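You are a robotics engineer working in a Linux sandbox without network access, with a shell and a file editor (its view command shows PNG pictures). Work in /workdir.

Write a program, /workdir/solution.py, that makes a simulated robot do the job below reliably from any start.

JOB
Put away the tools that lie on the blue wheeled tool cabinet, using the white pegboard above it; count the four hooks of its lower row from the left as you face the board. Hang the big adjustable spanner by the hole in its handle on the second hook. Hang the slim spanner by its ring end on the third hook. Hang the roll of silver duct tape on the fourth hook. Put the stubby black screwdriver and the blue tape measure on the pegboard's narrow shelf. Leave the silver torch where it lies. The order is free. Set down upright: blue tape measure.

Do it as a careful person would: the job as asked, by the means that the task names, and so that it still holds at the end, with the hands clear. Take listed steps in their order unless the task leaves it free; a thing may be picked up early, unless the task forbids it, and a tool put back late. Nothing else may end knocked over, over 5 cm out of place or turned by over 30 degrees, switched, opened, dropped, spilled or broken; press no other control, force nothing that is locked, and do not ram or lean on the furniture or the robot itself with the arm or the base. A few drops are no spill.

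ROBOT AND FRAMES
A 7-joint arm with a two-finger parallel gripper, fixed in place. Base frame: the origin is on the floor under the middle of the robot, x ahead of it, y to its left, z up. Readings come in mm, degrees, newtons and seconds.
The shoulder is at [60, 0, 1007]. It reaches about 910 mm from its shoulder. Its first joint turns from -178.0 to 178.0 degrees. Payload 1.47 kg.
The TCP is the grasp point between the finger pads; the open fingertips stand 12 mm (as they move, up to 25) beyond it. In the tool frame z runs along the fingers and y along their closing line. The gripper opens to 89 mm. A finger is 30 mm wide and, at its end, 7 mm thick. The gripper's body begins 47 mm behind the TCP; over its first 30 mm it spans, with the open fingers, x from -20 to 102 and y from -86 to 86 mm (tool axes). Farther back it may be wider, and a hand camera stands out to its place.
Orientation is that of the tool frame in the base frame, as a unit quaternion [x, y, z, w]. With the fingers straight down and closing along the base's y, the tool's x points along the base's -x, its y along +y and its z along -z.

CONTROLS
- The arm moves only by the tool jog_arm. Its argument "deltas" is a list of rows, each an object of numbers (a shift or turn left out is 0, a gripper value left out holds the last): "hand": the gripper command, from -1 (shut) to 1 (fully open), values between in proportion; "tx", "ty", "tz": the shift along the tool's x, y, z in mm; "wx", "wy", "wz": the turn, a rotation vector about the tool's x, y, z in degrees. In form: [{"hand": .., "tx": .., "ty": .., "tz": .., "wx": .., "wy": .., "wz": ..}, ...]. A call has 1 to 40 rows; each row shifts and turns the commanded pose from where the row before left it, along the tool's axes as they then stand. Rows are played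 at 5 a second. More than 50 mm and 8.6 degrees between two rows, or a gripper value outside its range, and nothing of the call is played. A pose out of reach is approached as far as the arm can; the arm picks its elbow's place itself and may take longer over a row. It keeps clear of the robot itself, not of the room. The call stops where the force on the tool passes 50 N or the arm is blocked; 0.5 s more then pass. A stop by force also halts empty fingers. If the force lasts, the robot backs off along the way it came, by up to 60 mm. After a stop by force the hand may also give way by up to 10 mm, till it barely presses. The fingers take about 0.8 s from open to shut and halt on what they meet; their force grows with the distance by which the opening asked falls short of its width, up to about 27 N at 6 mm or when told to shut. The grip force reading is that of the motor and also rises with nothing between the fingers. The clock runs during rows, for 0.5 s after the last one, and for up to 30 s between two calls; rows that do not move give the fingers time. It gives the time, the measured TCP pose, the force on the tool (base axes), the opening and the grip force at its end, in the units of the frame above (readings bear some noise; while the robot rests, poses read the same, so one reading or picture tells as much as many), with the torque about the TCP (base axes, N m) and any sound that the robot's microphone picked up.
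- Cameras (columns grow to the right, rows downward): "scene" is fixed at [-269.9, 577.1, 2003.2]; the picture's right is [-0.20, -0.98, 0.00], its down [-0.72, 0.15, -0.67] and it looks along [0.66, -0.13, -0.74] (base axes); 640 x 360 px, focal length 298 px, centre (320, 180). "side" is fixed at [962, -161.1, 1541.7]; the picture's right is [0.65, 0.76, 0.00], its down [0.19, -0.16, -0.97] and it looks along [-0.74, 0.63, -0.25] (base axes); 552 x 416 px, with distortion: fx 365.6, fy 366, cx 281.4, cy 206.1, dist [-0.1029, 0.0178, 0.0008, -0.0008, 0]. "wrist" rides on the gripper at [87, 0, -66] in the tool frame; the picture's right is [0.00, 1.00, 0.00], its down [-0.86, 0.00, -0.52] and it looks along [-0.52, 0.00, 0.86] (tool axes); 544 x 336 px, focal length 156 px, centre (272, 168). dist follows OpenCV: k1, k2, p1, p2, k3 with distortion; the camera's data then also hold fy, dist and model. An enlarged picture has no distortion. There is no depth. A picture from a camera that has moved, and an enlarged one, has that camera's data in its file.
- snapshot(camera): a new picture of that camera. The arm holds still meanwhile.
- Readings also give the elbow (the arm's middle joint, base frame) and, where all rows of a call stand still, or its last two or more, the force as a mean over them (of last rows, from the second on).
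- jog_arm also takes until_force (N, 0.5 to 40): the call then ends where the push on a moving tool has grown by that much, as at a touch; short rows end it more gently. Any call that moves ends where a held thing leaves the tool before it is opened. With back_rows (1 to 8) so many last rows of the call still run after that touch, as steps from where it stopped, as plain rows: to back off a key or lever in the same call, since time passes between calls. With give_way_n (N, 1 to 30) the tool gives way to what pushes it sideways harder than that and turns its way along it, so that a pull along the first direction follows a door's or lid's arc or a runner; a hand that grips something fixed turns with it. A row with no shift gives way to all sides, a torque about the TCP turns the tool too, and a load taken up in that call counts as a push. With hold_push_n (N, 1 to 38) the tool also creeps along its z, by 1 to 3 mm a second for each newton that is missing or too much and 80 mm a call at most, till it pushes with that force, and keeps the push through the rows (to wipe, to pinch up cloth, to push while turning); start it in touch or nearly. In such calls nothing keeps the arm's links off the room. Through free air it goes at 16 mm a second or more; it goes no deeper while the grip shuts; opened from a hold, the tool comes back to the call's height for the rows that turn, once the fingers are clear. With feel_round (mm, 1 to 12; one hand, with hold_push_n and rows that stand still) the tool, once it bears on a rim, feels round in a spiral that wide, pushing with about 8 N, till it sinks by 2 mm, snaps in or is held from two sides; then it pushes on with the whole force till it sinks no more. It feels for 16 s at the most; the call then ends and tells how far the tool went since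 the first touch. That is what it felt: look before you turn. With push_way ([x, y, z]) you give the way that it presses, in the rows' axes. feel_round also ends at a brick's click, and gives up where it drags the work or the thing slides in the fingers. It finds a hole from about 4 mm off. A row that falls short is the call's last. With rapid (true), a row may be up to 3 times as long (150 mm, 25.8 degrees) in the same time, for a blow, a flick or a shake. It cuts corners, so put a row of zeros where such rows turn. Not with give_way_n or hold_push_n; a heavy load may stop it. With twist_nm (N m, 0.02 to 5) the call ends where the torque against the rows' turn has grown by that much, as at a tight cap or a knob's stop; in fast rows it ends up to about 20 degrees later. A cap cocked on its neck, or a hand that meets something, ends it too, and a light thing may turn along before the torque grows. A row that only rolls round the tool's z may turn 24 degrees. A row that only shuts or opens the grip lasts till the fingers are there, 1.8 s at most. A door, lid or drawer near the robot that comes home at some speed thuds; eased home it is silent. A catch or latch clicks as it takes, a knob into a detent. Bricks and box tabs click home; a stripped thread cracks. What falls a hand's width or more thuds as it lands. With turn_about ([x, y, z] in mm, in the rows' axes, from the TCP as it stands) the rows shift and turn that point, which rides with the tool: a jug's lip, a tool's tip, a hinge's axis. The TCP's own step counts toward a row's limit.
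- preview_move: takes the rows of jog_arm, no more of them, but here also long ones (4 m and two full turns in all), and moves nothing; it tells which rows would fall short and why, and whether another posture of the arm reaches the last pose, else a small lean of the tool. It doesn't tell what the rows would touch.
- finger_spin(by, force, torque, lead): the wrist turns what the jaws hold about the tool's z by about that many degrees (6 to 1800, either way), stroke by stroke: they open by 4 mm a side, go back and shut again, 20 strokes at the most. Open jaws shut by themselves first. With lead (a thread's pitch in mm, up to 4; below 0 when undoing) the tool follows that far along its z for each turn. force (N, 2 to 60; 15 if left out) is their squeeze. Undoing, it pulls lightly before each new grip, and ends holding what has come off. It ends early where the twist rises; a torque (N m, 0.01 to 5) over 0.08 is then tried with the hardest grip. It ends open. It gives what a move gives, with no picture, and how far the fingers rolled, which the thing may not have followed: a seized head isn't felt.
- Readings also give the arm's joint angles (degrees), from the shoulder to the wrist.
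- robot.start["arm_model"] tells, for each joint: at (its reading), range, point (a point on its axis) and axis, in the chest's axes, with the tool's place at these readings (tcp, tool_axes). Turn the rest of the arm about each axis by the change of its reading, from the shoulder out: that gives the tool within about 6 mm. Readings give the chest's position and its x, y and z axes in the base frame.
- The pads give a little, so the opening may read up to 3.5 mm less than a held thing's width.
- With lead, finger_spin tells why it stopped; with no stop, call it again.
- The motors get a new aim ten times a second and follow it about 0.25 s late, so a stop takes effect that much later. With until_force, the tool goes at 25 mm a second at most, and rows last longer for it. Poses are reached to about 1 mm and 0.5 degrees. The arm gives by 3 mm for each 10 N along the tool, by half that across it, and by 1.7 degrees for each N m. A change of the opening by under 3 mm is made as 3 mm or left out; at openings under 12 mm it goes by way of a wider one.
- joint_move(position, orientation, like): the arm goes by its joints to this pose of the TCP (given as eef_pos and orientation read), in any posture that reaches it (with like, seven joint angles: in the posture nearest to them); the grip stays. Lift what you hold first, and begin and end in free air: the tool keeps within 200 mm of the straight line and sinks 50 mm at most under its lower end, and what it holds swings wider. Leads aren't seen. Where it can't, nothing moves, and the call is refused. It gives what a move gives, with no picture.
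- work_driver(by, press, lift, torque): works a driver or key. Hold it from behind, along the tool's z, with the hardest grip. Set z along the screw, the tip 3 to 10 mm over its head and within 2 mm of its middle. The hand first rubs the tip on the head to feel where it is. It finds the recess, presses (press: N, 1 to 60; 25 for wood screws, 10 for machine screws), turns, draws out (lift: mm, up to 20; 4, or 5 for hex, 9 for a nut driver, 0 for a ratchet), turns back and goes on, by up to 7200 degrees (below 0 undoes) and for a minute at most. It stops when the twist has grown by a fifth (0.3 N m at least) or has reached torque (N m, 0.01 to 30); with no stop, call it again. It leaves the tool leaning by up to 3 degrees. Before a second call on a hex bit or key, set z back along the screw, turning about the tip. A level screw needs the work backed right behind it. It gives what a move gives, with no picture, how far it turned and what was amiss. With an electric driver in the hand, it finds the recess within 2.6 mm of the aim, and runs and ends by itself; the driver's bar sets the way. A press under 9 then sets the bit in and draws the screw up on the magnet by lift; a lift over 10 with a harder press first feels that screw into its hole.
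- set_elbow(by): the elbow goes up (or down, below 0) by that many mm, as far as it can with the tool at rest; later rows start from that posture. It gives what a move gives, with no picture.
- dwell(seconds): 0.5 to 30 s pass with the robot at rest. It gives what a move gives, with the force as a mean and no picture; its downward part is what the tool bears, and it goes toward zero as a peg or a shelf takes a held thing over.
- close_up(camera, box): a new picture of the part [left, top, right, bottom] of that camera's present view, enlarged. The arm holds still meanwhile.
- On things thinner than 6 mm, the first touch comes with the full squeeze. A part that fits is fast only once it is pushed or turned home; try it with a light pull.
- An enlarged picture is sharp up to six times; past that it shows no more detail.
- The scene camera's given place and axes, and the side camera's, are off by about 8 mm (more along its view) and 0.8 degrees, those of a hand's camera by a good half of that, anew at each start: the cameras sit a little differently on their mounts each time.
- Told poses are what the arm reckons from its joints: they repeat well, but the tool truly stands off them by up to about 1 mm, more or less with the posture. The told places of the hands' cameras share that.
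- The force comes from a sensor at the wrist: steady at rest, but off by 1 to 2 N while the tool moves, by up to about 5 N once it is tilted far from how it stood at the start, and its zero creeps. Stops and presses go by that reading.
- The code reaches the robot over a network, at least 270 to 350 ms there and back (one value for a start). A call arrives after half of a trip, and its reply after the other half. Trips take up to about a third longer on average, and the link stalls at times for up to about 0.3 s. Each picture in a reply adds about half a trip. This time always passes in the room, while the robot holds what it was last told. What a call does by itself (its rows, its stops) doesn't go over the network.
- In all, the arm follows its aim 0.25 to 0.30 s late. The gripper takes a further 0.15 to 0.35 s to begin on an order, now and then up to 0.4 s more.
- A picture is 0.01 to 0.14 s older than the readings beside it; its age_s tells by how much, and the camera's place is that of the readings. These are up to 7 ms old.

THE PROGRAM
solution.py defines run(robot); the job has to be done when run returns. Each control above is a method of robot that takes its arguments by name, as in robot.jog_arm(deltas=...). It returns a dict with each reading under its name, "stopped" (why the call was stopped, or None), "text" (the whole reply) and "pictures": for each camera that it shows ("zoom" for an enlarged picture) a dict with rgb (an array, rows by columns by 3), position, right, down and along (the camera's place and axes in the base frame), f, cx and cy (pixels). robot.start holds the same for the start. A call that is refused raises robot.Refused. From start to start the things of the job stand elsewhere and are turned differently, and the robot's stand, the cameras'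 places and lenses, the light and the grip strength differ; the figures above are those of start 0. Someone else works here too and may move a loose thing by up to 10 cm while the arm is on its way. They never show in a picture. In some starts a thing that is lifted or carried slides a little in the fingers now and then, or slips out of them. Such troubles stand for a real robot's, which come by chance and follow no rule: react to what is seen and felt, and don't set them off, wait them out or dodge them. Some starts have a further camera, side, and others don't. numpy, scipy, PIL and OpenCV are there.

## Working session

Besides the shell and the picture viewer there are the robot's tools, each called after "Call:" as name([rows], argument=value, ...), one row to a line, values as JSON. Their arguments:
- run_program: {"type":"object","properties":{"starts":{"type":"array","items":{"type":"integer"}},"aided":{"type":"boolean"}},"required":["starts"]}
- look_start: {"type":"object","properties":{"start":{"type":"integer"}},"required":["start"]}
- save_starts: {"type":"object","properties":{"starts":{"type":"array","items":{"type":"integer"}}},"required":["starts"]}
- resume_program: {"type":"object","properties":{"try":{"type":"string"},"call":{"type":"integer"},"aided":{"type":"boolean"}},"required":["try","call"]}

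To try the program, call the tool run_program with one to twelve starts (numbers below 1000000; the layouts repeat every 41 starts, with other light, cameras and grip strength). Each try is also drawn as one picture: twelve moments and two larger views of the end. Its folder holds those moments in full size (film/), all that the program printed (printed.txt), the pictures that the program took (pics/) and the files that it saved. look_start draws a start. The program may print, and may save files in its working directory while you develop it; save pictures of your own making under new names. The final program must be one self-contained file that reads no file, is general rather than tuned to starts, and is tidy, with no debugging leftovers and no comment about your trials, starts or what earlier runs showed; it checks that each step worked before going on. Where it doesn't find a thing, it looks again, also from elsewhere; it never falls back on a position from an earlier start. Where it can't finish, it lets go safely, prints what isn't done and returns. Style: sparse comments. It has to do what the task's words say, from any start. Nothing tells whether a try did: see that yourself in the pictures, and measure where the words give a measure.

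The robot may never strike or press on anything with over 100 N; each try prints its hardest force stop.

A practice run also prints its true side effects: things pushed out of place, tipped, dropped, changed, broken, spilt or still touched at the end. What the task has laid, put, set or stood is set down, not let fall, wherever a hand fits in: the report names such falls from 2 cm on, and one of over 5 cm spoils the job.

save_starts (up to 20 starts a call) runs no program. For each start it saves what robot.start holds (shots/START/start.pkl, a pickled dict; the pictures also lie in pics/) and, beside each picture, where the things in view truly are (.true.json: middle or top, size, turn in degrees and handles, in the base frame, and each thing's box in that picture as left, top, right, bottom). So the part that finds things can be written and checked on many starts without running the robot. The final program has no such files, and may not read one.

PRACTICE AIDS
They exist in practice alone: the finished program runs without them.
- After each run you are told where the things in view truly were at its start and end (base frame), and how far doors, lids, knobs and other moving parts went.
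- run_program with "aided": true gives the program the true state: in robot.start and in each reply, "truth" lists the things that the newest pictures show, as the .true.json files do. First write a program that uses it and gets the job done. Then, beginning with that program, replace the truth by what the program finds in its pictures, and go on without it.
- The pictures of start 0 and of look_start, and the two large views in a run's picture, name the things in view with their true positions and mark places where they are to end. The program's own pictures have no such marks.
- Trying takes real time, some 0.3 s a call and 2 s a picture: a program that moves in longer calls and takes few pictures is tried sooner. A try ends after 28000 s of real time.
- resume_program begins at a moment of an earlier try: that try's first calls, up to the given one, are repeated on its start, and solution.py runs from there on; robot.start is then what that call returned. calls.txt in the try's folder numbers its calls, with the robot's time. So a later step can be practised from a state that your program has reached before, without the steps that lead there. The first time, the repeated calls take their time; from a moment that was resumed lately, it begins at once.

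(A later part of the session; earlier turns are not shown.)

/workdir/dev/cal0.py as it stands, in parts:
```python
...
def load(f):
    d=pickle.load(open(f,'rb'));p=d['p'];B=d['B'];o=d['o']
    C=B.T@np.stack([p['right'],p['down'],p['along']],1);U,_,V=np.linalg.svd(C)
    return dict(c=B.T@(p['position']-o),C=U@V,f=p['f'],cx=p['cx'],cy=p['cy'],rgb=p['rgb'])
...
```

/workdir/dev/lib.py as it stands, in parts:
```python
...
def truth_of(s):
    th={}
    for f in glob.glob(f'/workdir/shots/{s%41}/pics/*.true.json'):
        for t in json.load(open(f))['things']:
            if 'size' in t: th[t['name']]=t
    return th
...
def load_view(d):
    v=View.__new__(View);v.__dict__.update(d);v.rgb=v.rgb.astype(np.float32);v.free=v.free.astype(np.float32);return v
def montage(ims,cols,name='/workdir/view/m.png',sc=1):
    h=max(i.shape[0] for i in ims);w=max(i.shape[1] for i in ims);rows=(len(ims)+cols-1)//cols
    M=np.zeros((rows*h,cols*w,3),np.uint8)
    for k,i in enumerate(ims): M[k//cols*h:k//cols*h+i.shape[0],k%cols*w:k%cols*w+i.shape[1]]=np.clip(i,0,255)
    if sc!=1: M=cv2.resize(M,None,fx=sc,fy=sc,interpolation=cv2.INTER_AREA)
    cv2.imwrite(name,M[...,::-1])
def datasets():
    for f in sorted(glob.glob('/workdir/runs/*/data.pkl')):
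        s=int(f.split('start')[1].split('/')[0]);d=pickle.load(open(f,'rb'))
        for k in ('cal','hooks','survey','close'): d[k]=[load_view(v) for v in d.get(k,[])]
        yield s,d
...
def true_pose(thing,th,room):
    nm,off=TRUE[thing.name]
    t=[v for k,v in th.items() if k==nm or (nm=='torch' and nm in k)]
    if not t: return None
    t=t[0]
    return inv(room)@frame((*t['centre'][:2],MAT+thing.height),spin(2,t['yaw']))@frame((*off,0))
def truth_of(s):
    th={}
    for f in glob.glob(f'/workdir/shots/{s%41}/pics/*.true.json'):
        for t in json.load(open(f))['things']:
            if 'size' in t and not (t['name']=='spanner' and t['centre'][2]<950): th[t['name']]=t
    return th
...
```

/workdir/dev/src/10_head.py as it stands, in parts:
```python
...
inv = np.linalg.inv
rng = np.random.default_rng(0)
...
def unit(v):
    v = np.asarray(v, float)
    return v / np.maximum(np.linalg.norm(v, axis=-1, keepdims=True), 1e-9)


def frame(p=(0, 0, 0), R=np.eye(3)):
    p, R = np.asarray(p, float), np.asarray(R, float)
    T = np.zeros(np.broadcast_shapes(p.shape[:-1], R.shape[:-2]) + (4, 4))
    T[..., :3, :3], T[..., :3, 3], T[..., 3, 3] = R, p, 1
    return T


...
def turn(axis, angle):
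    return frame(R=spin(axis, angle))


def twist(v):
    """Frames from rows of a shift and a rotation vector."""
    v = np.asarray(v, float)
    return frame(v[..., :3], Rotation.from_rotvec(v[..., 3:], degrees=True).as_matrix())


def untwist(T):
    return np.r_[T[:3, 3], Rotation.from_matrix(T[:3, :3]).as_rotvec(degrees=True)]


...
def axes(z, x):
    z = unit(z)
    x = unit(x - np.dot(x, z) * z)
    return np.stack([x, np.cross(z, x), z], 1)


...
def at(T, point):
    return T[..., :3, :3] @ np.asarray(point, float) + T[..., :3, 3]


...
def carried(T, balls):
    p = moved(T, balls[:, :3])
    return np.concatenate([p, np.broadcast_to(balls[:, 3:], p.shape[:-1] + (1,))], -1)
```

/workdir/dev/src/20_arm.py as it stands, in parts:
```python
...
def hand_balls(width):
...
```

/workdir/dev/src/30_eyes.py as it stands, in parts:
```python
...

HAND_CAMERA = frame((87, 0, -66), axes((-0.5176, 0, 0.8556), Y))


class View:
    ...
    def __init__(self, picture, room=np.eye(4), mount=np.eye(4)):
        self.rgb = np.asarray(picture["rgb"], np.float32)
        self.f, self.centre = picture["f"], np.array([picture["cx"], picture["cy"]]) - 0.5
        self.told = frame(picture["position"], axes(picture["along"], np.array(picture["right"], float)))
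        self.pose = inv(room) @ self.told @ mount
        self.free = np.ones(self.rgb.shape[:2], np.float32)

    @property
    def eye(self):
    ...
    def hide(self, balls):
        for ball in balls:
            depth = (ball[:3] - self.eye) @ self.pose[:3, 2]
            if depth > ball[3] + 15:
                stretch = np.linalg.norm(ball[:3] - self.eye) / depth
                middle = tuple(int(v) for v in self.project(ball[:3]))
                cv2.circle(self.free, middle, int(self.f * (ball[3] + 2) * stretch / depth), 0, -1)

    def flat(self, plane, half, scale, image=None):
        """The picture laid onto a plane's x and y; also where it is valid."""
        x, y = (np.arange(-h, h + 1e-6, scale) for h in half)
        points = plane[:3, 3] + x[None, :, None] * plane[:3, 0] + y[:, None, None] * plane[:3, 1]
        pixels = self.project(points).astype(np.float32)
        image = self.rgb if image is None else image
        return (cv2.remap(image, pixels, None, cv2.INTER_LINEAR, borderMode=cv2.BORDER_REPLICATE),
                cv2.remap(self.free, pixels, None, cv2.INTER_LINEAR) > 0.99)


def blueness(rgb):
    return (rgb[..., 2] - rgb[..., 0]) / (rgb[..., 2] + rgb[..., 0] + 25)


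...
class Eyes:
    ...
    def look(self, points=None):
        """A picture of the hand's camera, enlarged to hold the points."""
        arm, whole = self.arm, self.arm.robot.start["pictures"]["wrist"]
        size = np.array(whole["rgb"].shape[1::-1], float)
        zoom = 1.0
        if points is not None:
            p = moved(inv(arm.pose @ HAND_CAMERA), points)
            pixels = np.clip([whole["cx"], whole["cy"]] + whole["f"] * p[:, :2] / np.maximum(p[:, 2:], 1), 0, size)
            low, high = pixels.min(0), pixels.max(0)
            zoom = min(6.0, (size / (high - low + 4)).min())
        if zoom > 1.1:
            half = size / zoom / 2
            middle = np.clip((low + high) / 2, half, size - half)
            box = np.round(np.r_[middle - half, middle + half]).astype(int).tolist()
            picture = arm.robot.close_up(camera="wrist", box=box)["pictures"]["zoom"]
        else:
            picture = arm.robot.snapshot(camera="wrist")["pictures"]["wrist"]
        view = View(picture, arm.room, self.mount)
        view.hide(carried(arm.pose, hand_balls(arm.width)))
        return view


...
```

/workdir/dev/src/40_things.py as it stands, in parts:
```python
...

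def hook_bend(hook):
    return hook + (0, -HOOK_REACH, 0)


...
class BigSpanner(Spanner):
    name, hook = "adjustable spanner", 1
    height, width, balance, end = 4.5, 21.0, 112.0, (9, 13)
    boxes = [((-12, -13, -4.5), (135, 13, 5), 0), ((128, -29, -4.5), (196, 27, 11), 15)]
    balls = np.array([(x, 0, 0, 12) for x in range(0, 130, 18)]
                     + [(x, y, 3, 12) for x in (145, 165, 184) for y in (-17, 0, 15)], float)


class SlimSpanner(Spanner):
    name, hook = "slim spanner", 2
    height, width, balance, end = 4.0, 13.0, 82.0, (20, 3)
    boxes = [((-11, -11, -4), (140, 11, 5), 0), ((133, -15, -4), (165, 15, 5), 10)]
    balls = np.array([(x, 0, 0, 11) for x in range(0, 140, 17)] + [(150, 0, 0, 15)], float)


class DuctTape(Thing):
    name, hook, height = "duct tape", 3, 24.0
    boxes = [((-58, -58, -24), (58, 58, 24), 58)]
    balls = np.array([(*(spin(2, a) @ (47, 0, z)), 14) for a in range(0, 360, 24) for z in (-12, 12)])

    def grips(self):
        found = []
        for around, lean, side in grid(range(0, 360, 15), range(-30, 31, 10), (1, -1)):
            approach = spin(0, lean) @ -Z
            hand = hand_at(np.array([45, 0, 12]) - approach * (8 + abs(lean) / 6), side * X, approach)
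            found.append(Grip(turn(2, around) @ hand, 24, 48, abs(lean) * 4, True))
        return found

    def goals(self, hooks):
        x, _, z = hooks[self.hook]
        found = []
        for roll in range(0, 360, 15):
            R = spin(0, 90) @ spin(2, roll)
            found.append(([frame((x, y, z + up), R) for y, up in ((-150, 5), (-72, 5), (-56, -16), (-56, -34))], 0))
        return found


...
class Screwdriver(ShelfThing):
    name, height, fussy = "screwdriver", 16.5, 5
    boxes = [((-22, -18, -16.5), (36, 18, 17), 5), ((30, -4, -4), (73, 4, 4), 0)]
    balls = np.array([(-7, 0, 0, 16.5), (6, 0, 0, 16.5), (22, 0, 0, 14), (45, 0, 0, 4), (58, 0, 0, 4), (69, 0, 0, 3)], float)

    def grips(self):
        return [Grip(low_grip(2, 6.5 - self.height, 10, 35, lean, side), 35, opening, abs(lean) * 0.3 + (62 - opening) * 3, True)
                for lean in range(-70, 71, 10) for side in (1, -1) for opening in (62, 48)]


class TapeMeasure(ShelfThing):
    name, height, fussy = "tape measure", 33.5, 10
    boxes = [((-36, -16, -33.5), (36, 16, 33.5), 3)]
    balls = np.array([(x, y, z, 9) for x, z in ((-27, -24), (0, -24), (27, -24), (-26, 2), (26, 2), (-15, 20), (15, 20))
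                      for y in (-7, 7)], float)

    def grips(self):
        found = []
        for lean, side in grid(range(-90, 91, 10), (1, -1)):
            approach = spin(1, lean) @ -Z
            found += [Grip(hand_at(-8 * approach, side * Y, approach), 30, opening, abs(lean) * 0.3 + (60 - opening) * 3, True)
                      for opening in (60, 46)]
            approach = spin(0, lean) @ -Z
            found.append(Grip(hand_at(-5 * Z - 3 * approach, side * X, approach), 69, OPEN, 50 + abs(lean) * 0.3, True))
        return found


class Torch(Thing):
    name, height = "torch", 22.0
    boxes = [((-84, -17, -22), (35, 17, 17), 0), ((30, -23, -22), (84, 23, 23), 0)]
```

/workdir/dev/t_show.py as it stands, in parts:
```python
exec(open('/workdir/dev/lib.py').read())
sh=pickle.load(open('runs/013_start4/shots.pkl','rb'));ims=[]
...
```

View /workdir/view/m1.png

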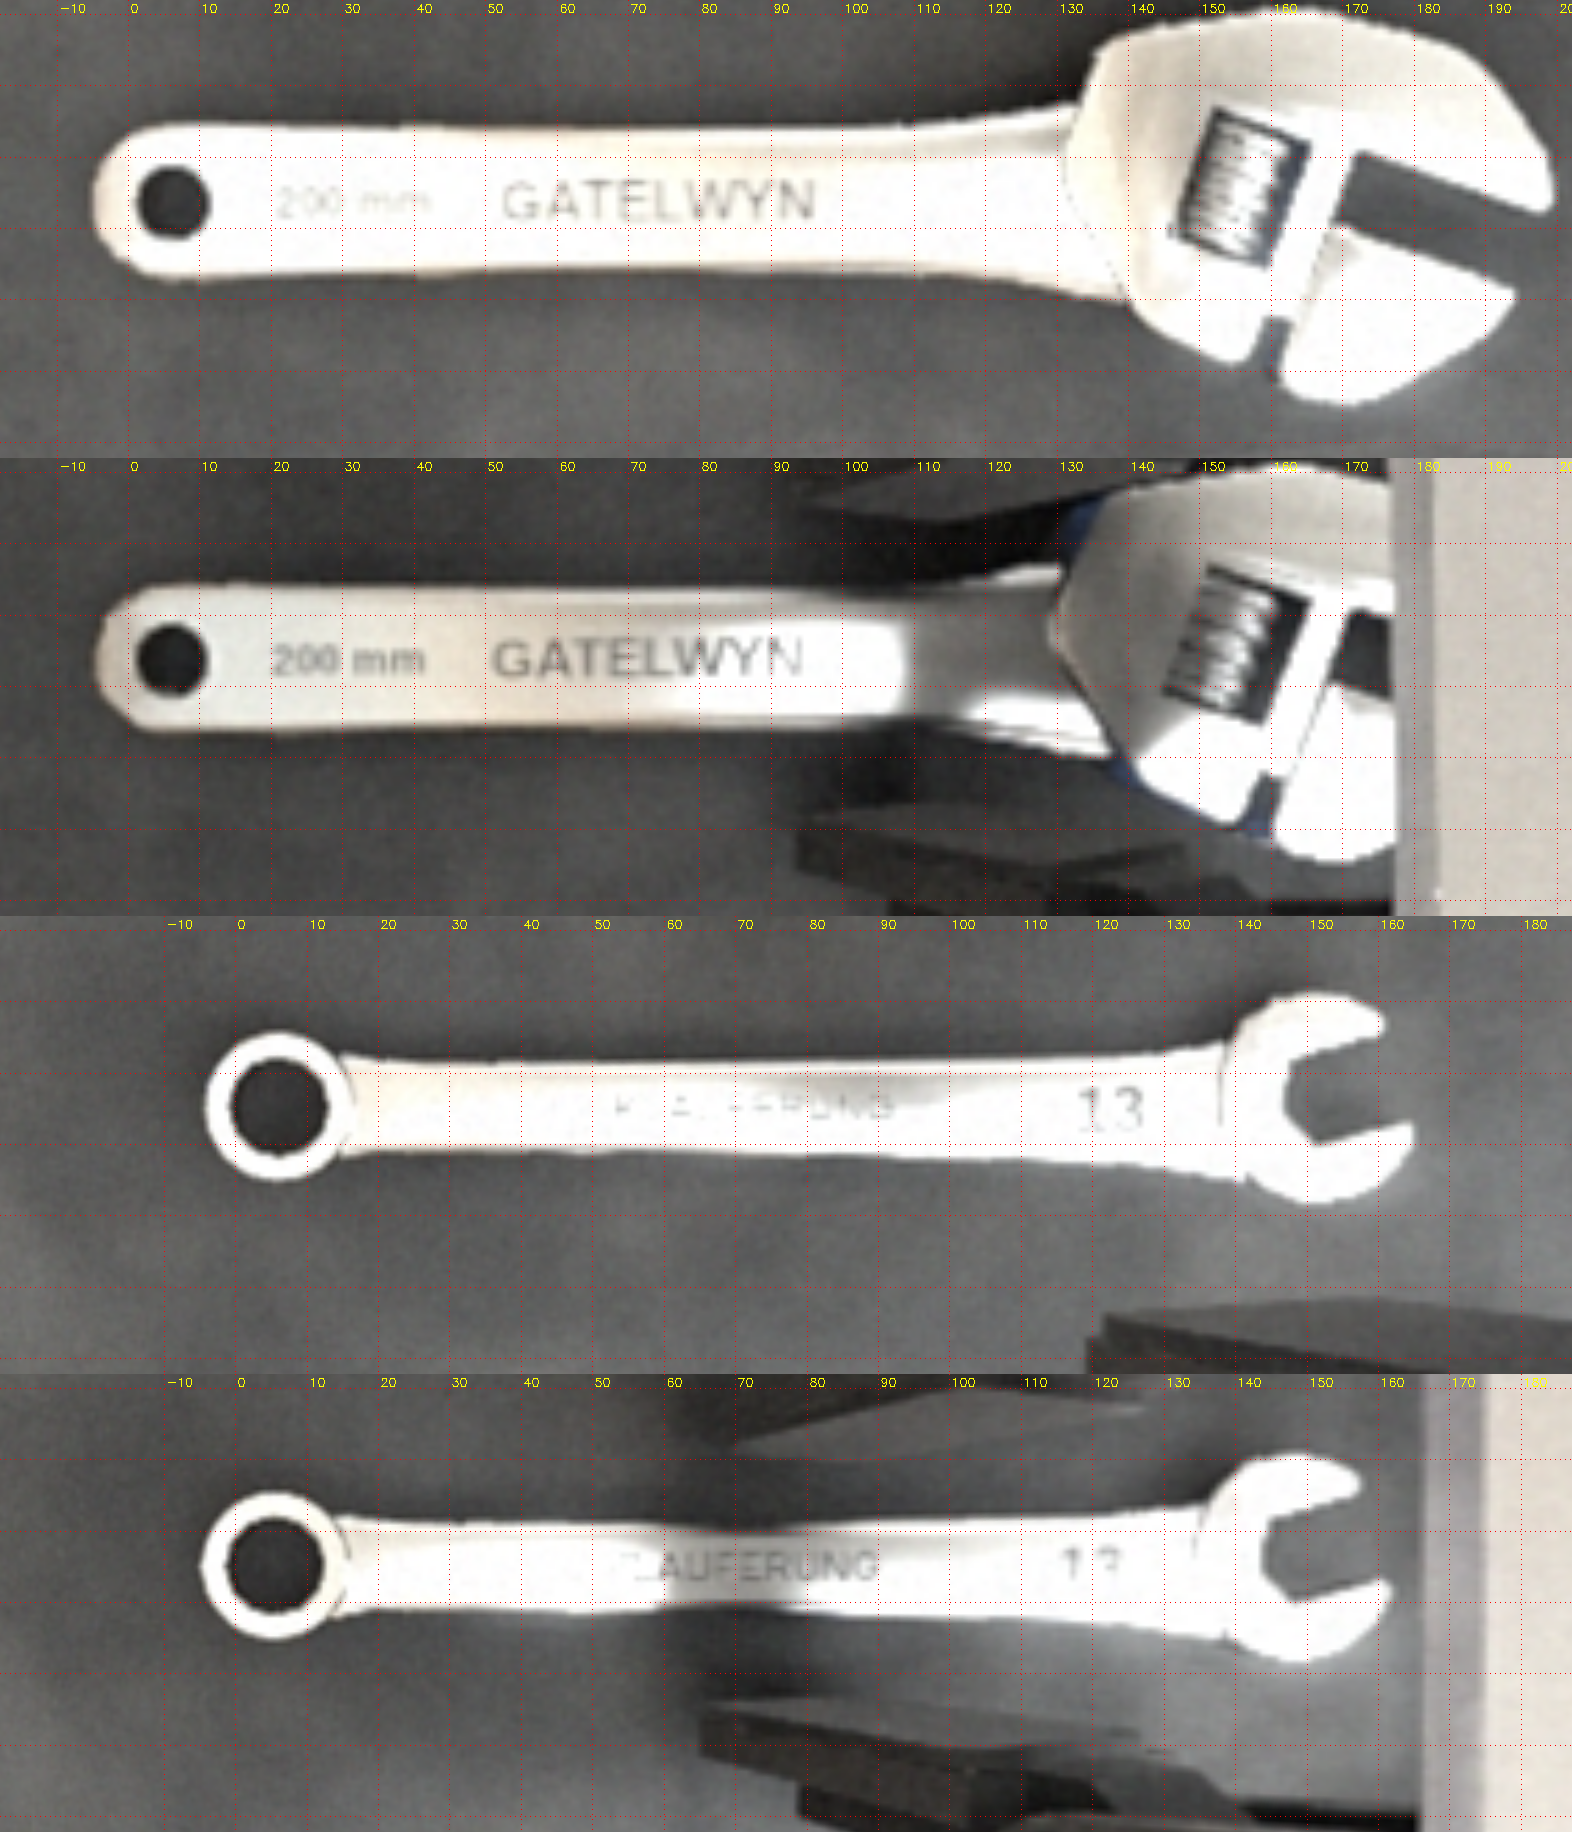

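View /workdir/view/m.png

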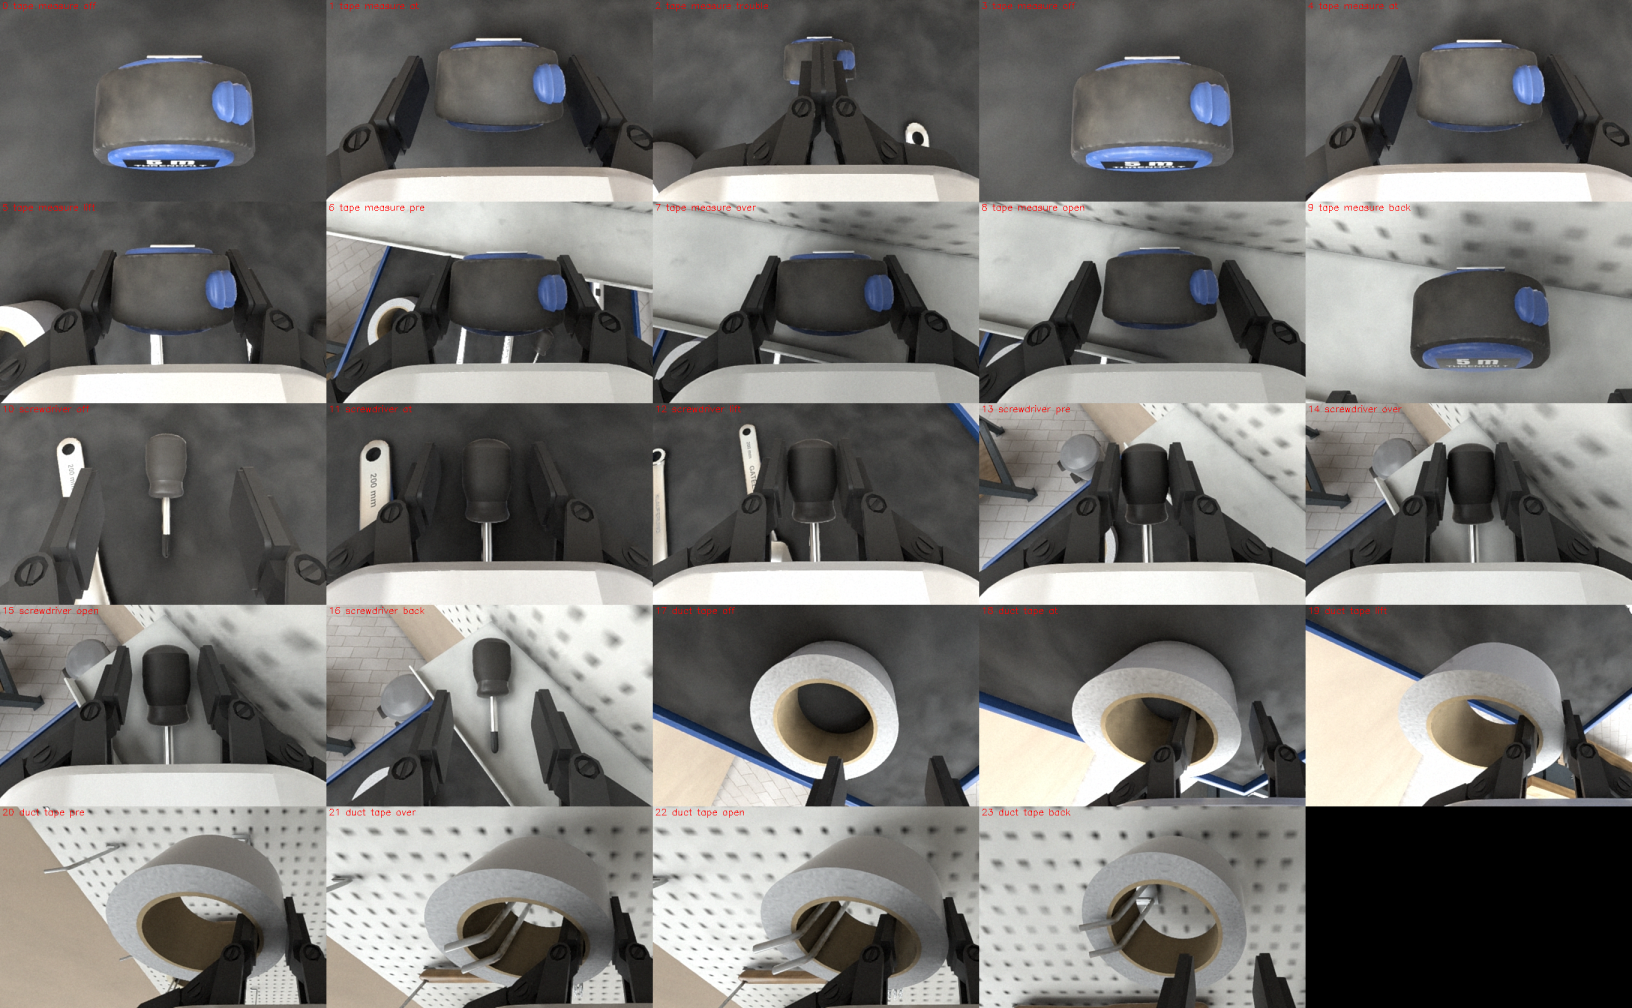

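```bash
cd /workdir; python3 - <<'E'
exec(open('/workdir/dev/lib.py').read())
sh=pickle.load(open('runs/013_start4/shots.pkl','rb'))
for k in (1,5,11,25,32):
    d=sh[k];g=d['rgb'].mean(2);c=int(d['centre'][0])-40;col=g[:,c];r=np.argmax(np.diff(col[200:]))+200
    print(k,d['f'],d['centre'],r,(r-d['centre'][1])/d['f'])
E
cat > dev/src/35_edges.py <<'E'
# ---------------------------------------------------------------- fitting shapes to pictures

# An edge sample is a row: two points (the one farther out makes the outline), the edge's tangent and outward
# normal, a radius, the way it must face to be seen, and its kind. Four samples in a row make one stretch.
ANY, BRIGHT, BLUE = 0, 1, 2


def along(points, count):
    points = np.asarray(points, float)
    run = np.r_[0, np.cumsum(np.linalg.norm(np.diff(points, axis=0), axis=1))]
    marks = (np.arange(4 * count) + 0.5) / (4 * count) * run[-1]
    spot = [np.stack([np.interp(marks + d, run, p) for p in points.T], 1) for d in (-0.7, 0, 0.7)]
    return spot[1], unit(spot[2] - spot[0])


def samples(a, b, tangent, normal, radius, facing, kind):
    columns = a, b, tangent, normal, np.reshape(radius, (-1, 1)), facing, [kind]
    return np.hstack([np.broadcast_to(c, (len(a), np.shape(c)[-1])) for c in columns]).astype(np.float32)


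def wall(points, heights, count, kind, one_sided=False):
    """The side of an outline that has the material on its left."""
    spots, tangent = along(np.c_[points, np.zeros(len(points))], count)
    return samples(spots + heights[0] * Z, spots + heights[1] * Z, tangent, np.cross(tangent, Z), 0, Z * one_sided, kind)


def arc(radius, first, last, middle=(0, 0)):
    a = np.radians(np.linspace(first, last, 40))
    return np.stack([np.cos(a), np.sin(a)], 1) * radius + middle


def lathe(profile, count, kind):
    """Both sides of a body of revolution about x."""
    spots, _ = along(profile, count)
    axis = np.outer(spots[:, 0], X)
    return np.vstack([samples(axis, axis, X, s * Y, spots[:, 1], 0 * Z, kind) for s in (1, -1)])


def placed(T, edges):
    edges = edges.copy()
    for i in (0, 3, 6, 9, 13):
        edges[:, i:i + 3] = edges[:, i:i + 3] @ T[:3, :3].T + (i < 6) * T[:3, 3]
    return edges


def outline(edges, poses, view, size):
    """Pixels just inside and outside of each edge at each pose, and how well the edge faces the camera."""
    camera = (inv(poses) @ view.pose).astype(np.float32)
    eye, R = camera[:, None, :3, 3], camera[:, :3, :3]
    a, b = edges[:, :3] - eye, edges[:, 3:6] - eye
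    ray = unit(a)
    out = np.cross(edges[:, 6:9], ray)
    seen = np.clip(np.linalg.norm(out, axis=-1) * 4 - 1, 0, 1)
    if edges[:, 13:16].any():
        seen *= np.where(edges[:, 13:16].any(1), np.clip(-5 * (ray * edges[:, 13:16]).sum(-1) - 0.3, 0, 1), 1)
    out = unit(out) * np.where((out * edges[:, 9:12]).sum(-1, keepdims=True) < 0, -1, 1).astype(np.float32)
    spot = (np.where((b * out).sum(-1, keepdims=True) > 0, b, a) + edges[:, 12:13] * out) @ R
    step = size * out @ R
    inside, outside = ((view.centre + view.f * p[..., :2] / np.maximum(p[..., 2:], 1)).astype(np.float32)
                       for p in (spot - step, spot + step))
    return inside, outside, seen * (spot[..., 2] > 10)


def agreement(edges, poses, views, size, on_mat):
    """For each pose, how well the edges show in the views (0 to 1), and what share of them is in sight."""
    total, weight, sight = 0, 1e-3, 0
    kind = edges[::4, 16] * (on_mat | (edges[::4, 16] == BLUE))
    for view in views:
        scale = view.f / np.linalg.norm(at(poses[0], edges[0, :3]) - view.eye)
        pixels = max(size * scale, 0.9)
        inside, outside, seen = outline(edges, poses, view, pixels / scale)
        image = view.tones(pixels / 2)
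        inside, outside = (cv2.remap(image, p, None, cv2.INTER_LINEAR) for p in (inside, outside))
        seen = seen * (inside[..., 2] > 0.99) * (outside[..., 2] > 0.99)
        step = np.tanh((inside - outside)[..., :2] / np.stack([np.where(kind == ANY, 0.16, 0.5), kind * 0 + 0.15], 1).repeat(4, 0))
        step = (np.where(kind.repeat(4) == BLUE, step[..., 1], step[..., 0]) * seen).reshape(len(poses), -1, 4).sum(2)
        total = total + np.where(kind == ANY, np.abs(step), step).sum(1)
        weight, sight = weight + seen.sum(1), np.maximum(sight, seen)
    return total / (weight + 0.1 * len(edges)), sight.mean(1)


def settle(edges, start, views, spread, on_mat, pivot=np.eye(4), sizes=(3.0, 0.6), crowd=600, trust=0.0):
    """Search about a pose, by the given spread in the pivot's axes, for the best fit: that pose and its score."""
    spread, keep = np.array(spread, float), 24
    tries = rng.normal(size=(crowd, 6))
    tries[0] = 0
    for n, size in enumerate(np.geomspace(*sizes, 14)):
        poses = pivot @ twist(tries * spread) @ inv(pivot) @ start
        score = agreement(edges, poses, views, size, on_mat)[0] - trust * (tries ** 2).sum(1)
        order = np.argsort(-score)[:keep]
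        best = tries[order]
        a, b, c = (rng.random((3, 130)) ** 1.5 * keep).astype(int)
        tries = np.vstack([best, best[a] + 0.6 * (best[b] - best[c]) + rng.normal(size=(130, 6)) * 0.25 * 0.75 ** n])
    pose = poses[order[0]]
    score, sight = agreement(edges, pose[None], views, max(1.2, sizes[1]), on_mat)
    return Sighting(pose, float(score[0]), float(sight[0]))


Sighting = namedtuple("Sighting", "pose score sight")


E
python3 - <<'E'
s=open('dev/src/30_eyes.py').read()
s=s.replace("""        self.free = np.ones(self.rgb.shape[:2], np.float32)
""","""        self.free = np.ones(self.rgb.shape[:2], np.float32)
        self.blurred = {}
""")
s=s.replace("""    def flat(self, plane""","""    def tones(self, blur):
        \"\"\"Log brightness, blueness and the free area, blurred by about that many pixels.\"\"\"
        blur = 2 ** (np.round(2 * np.log2(max(blur, 0.6))) / 2)
        if blur not in self.blurred:
            rgb = cv2.GaussianBlur(self.rgb, (0, 0), blur)
            self.blurred[blur] = np.dstack([np.log(rgb.mean(2) + 10), blueness(rgb), self.free])
        return self.blurred[blur]

    def flat(self, plane""")
s=s.replace("""        view.hide(carried(arm.pose, hand_balls(arm.width)))
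""","""        view.hide(carried(arm.pose, hand_balls(arm.width)))
        view.free[max(int(view.centre[1] + BODY_SLOPE * view.f), 0):] = 0
""").replace("axes((-0.5176, 0, 0.8556), Y))\n","axes((-0.5176, 0, 0.8556), Y))\nBODY_SLOPE = 0.66\n")
open('dev/src/30_eyes.py','w').write(s)
s=open('dev/lib.py').read()
s=s.replace("v.free=v.free.astype(np.float32);return v","v.free=v.free.astype(np.float32);v.blurred={};v.free[max(int(v.centre[1]+BODY_SLOPE*v.f),0):]=0;return v")
s+='''
def overlay(view,edges,T,sc=2,crop=True,size=0.01,color=(255,0,0),im=None):
    if im is None: im=cv2.resize(view.rgb*(0.6+0.4*view.free[...,None]),None,fx=sc,fy=sc,interpolation=cv2.INTER_CUBIC).clip(0,255).astype(np.uint8)
    i,o,seen=outline(edges,T[None],view,size);p=(i[0]+0.5)*sc-0.5
    for q,s in zip(p,seen[0]):
        if s>0.3 and np.abs(q).max()<1e4: cv2.circle(im,(int(q[0]*8),int(q[1]*8)),9,color,-1,cv2.LINE_AA,3)
    if crop:
        lo=np.clip(p.min(0)-25,0,None).astype(int);hi=(p.max(0)+25).astype(int);im=im[lo[1]:max(hi[1],lo[1]+5),lo[0]:max(hi[0],lo[0]+5)]
    return im
def fitbox(im,w,h):
    if im.size==0: return np.zeros((h,w,3),np.uint8)
    k=min(w/im.shape[1],h/im.shape[0]);return cv2.resize(im,None,fx=k*0.999,fy=k*0.999,interpolation=cv2.INTER_AREA if k<1 else cv2.INTER_CUBIC)
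'''
open('dev/lib.py','w').write(s)
s=open('dev/src/40_things.py').read()
s=s.replace("""                     + [(x, y, 3, 12) for x in (145, 165, 184) for y in (-17, 0, 15)], float)
""","""                     + [(x, y, 3, 12) for x in (145, 165, 184) for y in (-17, 0, 15)], float)
    edges = np.vstack([
        wall(arc(5.5, 360, 0), (3.5, 3.5), 4, BRIGHT), wall(arc(11.2, 90, 270), (2.5, 0), 4, BRIGHT),
        both_sides([(0, -11), (30, -10.4), (60, -10), (90, -10), (108, -10.8), (124, -12.8)], (2.5, 0), 8),
        wall([(139.5, -17.3), (153.5, -22.3), (161.5, -27.3), (171.5, -28.3), (190.5, -13.3)], (9, 2), 3, BRIGHT),
        wall([(190.5, -13.3), (165.5, -3.3), (168.5, 6.7), (195.5, -1.3)], (9, 9), 2, BRIGHT),
        wall([(195.5, 2), (188.5, 16.7), (183.5, 20.7), (160.5, 26.7), (141.5, 23.7), (133.5, 20.7)], (9, 2), 4, BRIGHT)])
""")
s=s.replace("""[(150, 0, 0, 15)], float)
""","""[(150, 0, 0, 15)], float)
    edges = np.vstack([
        wall(arc(7, 360, 0), (4, 4), 4, BRIGHT), wall(arc(10.5, 50, 310), (4, 2), 5, BRIGHT),
        both_sides([(12, -7.2), (20, -6.5), (45, -6.3), (90, -6.9), (118, -7.7), (134, -9.5)], (1, 0), 8),
        wall([(140, -11), (149, -14.5), (157, -13), (163, -6)], (2, 0), 2, BRIGHT),
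        wall([(162, -3.5), (149, -6), (145, 0), (147, 6), (159, 10)], (2, 2), 2, BRIGHT),
        wall([(158, 13), (150, 15.5), (142, 14.5), (136, 10.5)], (2, 0), 2, BRIGHT)])
""")
s=s.replace("""for a in range(0, 360, 24) for z in (-12, 12)])
""","""for a in range(0, 360, 24) for z in (-12, 12)])
    edges = np.vstack([wall(arc(57.5, 0, 360), (24, -24), 10, BRIGHT), wall(arc(57.5, 0, 360), (24, 24), 8, BRIGHT),
                       wall(arc(38.5, 360, 0), (24, 24), 10, BRIGHT)])
""")
s=s.replace("""(69, 0, 0, 3)], float)
""","""(69, 0, 0, 3)], float)
    edges = np.vstack([lathe([(-18, 16), (-10, 17.5), (8, 17.5), (21, 13.5), (29, 14.5)], 4, ANY),
                       lathe([(37, 3), (56, 3)], 3, BRIGHT), lathe([(59, 3), (67, 2.5)], 1, ANY),
                       wall([(-20, 10), (-22, 0), (-20, -10)], (8, -8), 2, ANY), wall([(32, -10), (32, 10)], (9, 0), 1, ANY)])
""")
s=s.replace("""                      for y in (-7, 7)], float)
""","""                      for y in (-7, 7)], float)
    edges = np.vstack(
        [placed(turn(0, 90), wall([(35, -32), (34, -12), *arc(33.5, 0, 180, (-1.5, 0)), (-35, -32), (35, -32)], (-13, 13), 14, ANY))]
        + [placed(frame((-1.5, 0, -1)) @ turn(0, a), wall(arc(27, 0, 360), (14, 14), 9, BLUE, True)) for a in (90, -90)]
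        + [placed(frame((-1.5, 0, 0)) @ turn(1, 48), wall(arc(1, 0, 360) * (9, 6.5), (34, 35), 4, BLUE, True))])
""")
s=s.replace("""((30, -23, -22), (84, 23, 23), 0)]
""","""((30, -23, -22), (84, 23, 23), 0)]
    edges = np.vstack([lathe([(-80, 15), (22, 15), (46, 22), (80, 22)], 8, BRIGHT),
                       wall([(-83, 10), (-83, -10)], (9, 0), 1, BRIGHT), wall([(83, -14), (83, 14)], (15, 0), 1, BRIGHT)])
""")
s=s.replace("""def hook_bend(""","""def both_sides(points, heights, count):
    return np.vstack([wall(side, heights, count, BRIGHT) for side in (points, np.array(points)[::-1] * (1, -1))])


def hook_bend(""")
s=s.replace("4.5, 21.0, 112.0","4.5, 22.0, 101.0")
open('dev/src/40_things.py','w').write(s)
E
cat > dev/t_fit.py <<'E'
exec(open('/workdir/dev/lib.py').read())
things=[BigSpanner(),SlimSpanner(),Screwdriver(),TapeMeasure(),DuctTape(),Torch()];ims=[]
for s,d in datasets():
    if not d['close']: continue
    th=truth_of(s);th.update({t['name']:t for t in d['truth'] if 'size' in t and not (t['name']=='spanner' and t['centre'][2]<950)})
    for k,t in enumerate(things):
        T=true_pose(t,th,d['room'])
        if T is None: continue
        v=d['close'][k] if k<5 else d['survey'][4]
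        t0=time.time();r=settle(t.edges,T,[v],(5,5,0,0,0,5),True,T)
        print(s,f'{t.name:20s}',untwist(inv(T)@r.pose)[[0,1,5]],round(r.score,2),round(r.sight,2),round(time.time()-t0,2))
        if s in (5,10,11,27): ims.append(fitbox(overlay(v,t.edges,r.pose),330,330))
montage(ims,6)
E
python3 dev/t_fit.py
```

```text
1 304.4 [273.5  22.9] 278 0.838042049934297
5 294.1 [277.2  24. ] 270 0.8364501870112206
11 299.5 [255.2  12.6] 263 0.8360601001669449
25 155.8 [271.5 167.5] 298 0.8376123234916559
32 155.8 [271.5 167.5] 298 0.8376123234916559
10 adjustable spanner   [-0.07 -0.66  0.29] 0.78 1.0 0.17
10 slim spanner         [-0.46 -0.24 -0.48] 0.87 1.0 0.14
10 screwdriver          [0.85 0.47 1.58] 0.82 1.0 0.11
10 tape measure         [-2.6  -0.65  3.53] 0.48 0.75 0.21
10 duct tape            [ 1.39  0.39 -1.  ] 0.74 1.0 0.18
10 torch                [ 4.68  0.03 -0.46] 0.73 1.0 0.08
11 adjustable spanner   [-1.95 -0.3  -0.58] 0.83 1.0 0.13
11 slim spanner         [-0.66  0.68 -0.19] 0.88 1.0 0.19
11 screwdriver          [ 1.04  0.93 -2.96] 0.67 1.0 0.15
11 tape measure         [-1.01  0.05 -0.73] 0.5 0.75 0.25
11 duct tape            [-1.46  1.08  3.86] 0.73 1.0 0.17
20 adjustable spanner   [-1.84 -0.67  0.76] 0.8 1.0 0.21
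20 slim spanner         [ 0.95  0.56 -0.39] 0.88 1.0 0.2
20 screwdriver          [0.61 0.71 0.51] 0.77 1.0 0.16
20 tape measure         [-2.45  0.84  2.4 ] 0.45 0.33 0.24
20 duct tape            [ 1.23 -0.32 -3.71] 0.66 1.0 0.2
23 adjustable spanner   [-0.11 -1.38 -0.11] 0.84 1.0 0.19
23 slim spanner         [ 1.4   0.34 -0.18] 0.89 1.0 0.19
23 screwdriver          [ 0.27 -0.85 -2.12] 0.63 1.0 0.14
23 tape measure         [-1.36  0.23 -2.04] 0.48 0.71 0.24
23 duct tape            [ -0.35  -1.1  -37.5 ] 0.78 1.0 0.17
27 adjustable spanner   [-0.51  0.63 -0.1 ] 0.83 1.0 0.18
27 slim spanner         [ 0.73 -0.13 -0.24] 0.88 1.0 0.17
27 screwdriver          [ 0.99 -0.68 -1.56] 0.71 1.0 0.14
27 tape measure         [ 0.05 -3.63  0.82] 0.51 0.66 0.22
27 duct tape            [ 0.72  0.1  19.06] 0.8 1.0 0.17
27 torch                [ 2.14 -0.92 -0.63] 0.71 1.0 0.11
35 adjustable spanner   [-0.88  1.13 -0.04] 0.85 1.0 0.19
35 slim spanner         [ 0.  0. -0.] 0.0 0.0 0.21
35 screwdriver          [ 0.66 -0.43  0.98] 0.79 1.0 0.14
35 tape measure         [-0.67 -1.87  1.59] 0.47 0.75 0.23
35 duct tape            [0.29 0.21 8.32] 0.74 1.0 0.18
5 adjustable spanner   [-0.15 -0.3  -0.23] 0.84 1.0 0.14
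5 slim spanner         [ 0.37  1.02 -0.31] 0.88 1.0 0.15
5 screwdriver          [ 0.11 -0.52 -0.99] 0.81 1.0 0.12
5 tape measure         [-0.16  0.22  0.26] 0.5 0.75 0.24
5 duct tape            [ 0.04  0.29 -2.96] 0.81 1.0 0.16
```

View /workdir/view/m.png

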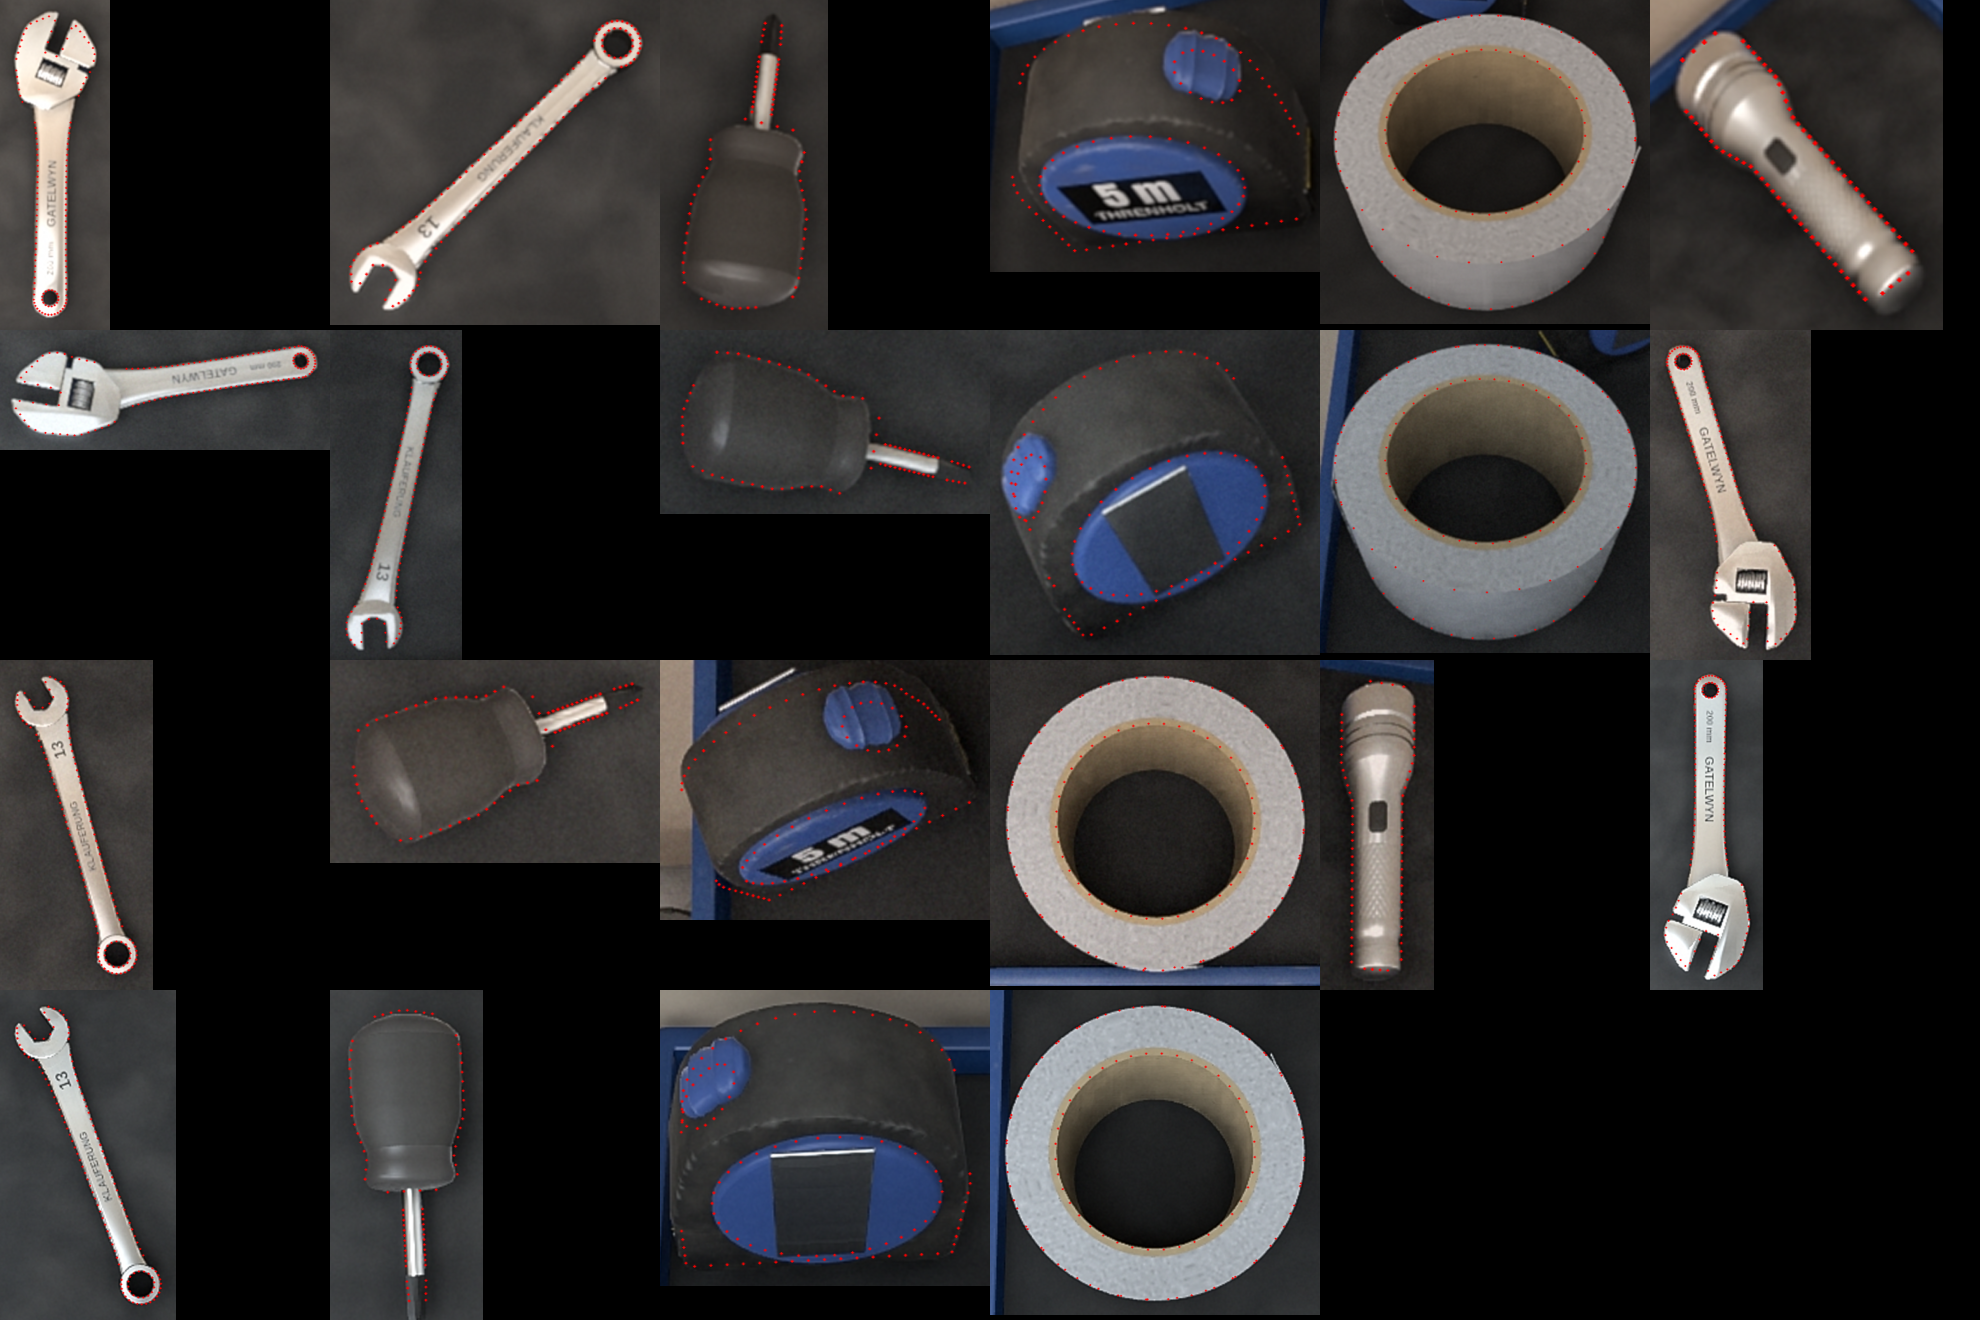

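```bash
cd /workdir; sed -i 's/BODY_SLOPE = 0.66/BODY_SLOPE = 0.76/' dev/src/30_eyes.py; cat > dev/t_tm.py <<'E'
exec(open('/workdir/dev/lib.py').read())
from scipy.optimize import minimize
t=TapeMeasure();data=[]
for s,d in datasets():
    th=truth_of(s);th.update({t['name']:t for t in d['truth'] if 'size' in t})
    T=true_pose(t,th,d['room']);vs=[v for v in d['close'][3:4]+d['survey'][:2]+d['survey'][3:5] if agreement(t.edges,T[None],[v],1,True)[1][0]>0.5]
    if vs: data.append([T,vs,T])
names='R cx cz y0 y1 front back rd dx dz d0 d1 ang bl bw bh'.split()
p=np.array([33.5,-1.5,0,-14,14,35,-35,27.5,-1.5,-1,15,15,45,9,8,35])
def model(p):
    R,cx,cz,y0,y1,front,back,rd,dx,dz,d0,d1,ang,bl,bw,bh=p
    return np.vstack([placed(turn(0, 90), wall([(front, -32), (front-1, -12), *arc(R, 0, 180, (cx, cz)), (back, -32), (front, -32)], (-y1, -y0), 14, ANY))]
        + [placed(frame((dx, 0, dz)) @ turn(0, a), wall(arc(rd, 0, 360), (dd, dd), 9, BLUE, True)) for a,dd in ((90,d0), (-90,d1))]
        + [placed(frame((-1.5, (y0+y1)/2, 0)) @ turn(1, ang), wall(arc(1, 0, 360) * (bl, bw), (bh-1.5, bh+1), 4, BLUE, True))])
def sc(p,size): 
    e=model(p);return np.mean([agreement(e,T[None],vs,size,True)[0][0] for T,vs,_ in data])
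for size in (2,1.5,1,0.8):
    for rep in range(2):
        for i in range(len(p)):
            c=[p+np.eye(len(p))[i]*d*size*(2 if i==12 else 1) for d in (0,-0.8,-0.3,0.3,0.8)];p=max(c,key=lambda q:sc(q,size))
    for d in data: d[0]=settle(model(p),d[2],d[1],(2,2,0,0,0,3),True,d[2],(2,0.8),100).pose
    print(size,sc(p,size),dict(zip(names,p.round(1).tolist())))
print(np.array([untwist(inv(d[2])@d[0])[[0,1,5]] for d in data]).T)
montage([fitbox(overlay(d[1][0],model(p),d[0]),380,330) for d in data],5)
E
python3 dev/t_tm.py
```

```text
Traceback (most recent call last):
  File "/workdir/dev/t_tm.py", line 5, in <module>
    th=truth_of(s);th.update({t['name']:t for t in d['truth'] if 'size' in t})
                                                   ~^^^^^^^^^
TypeError: 'NoneType' object is not iterable
```

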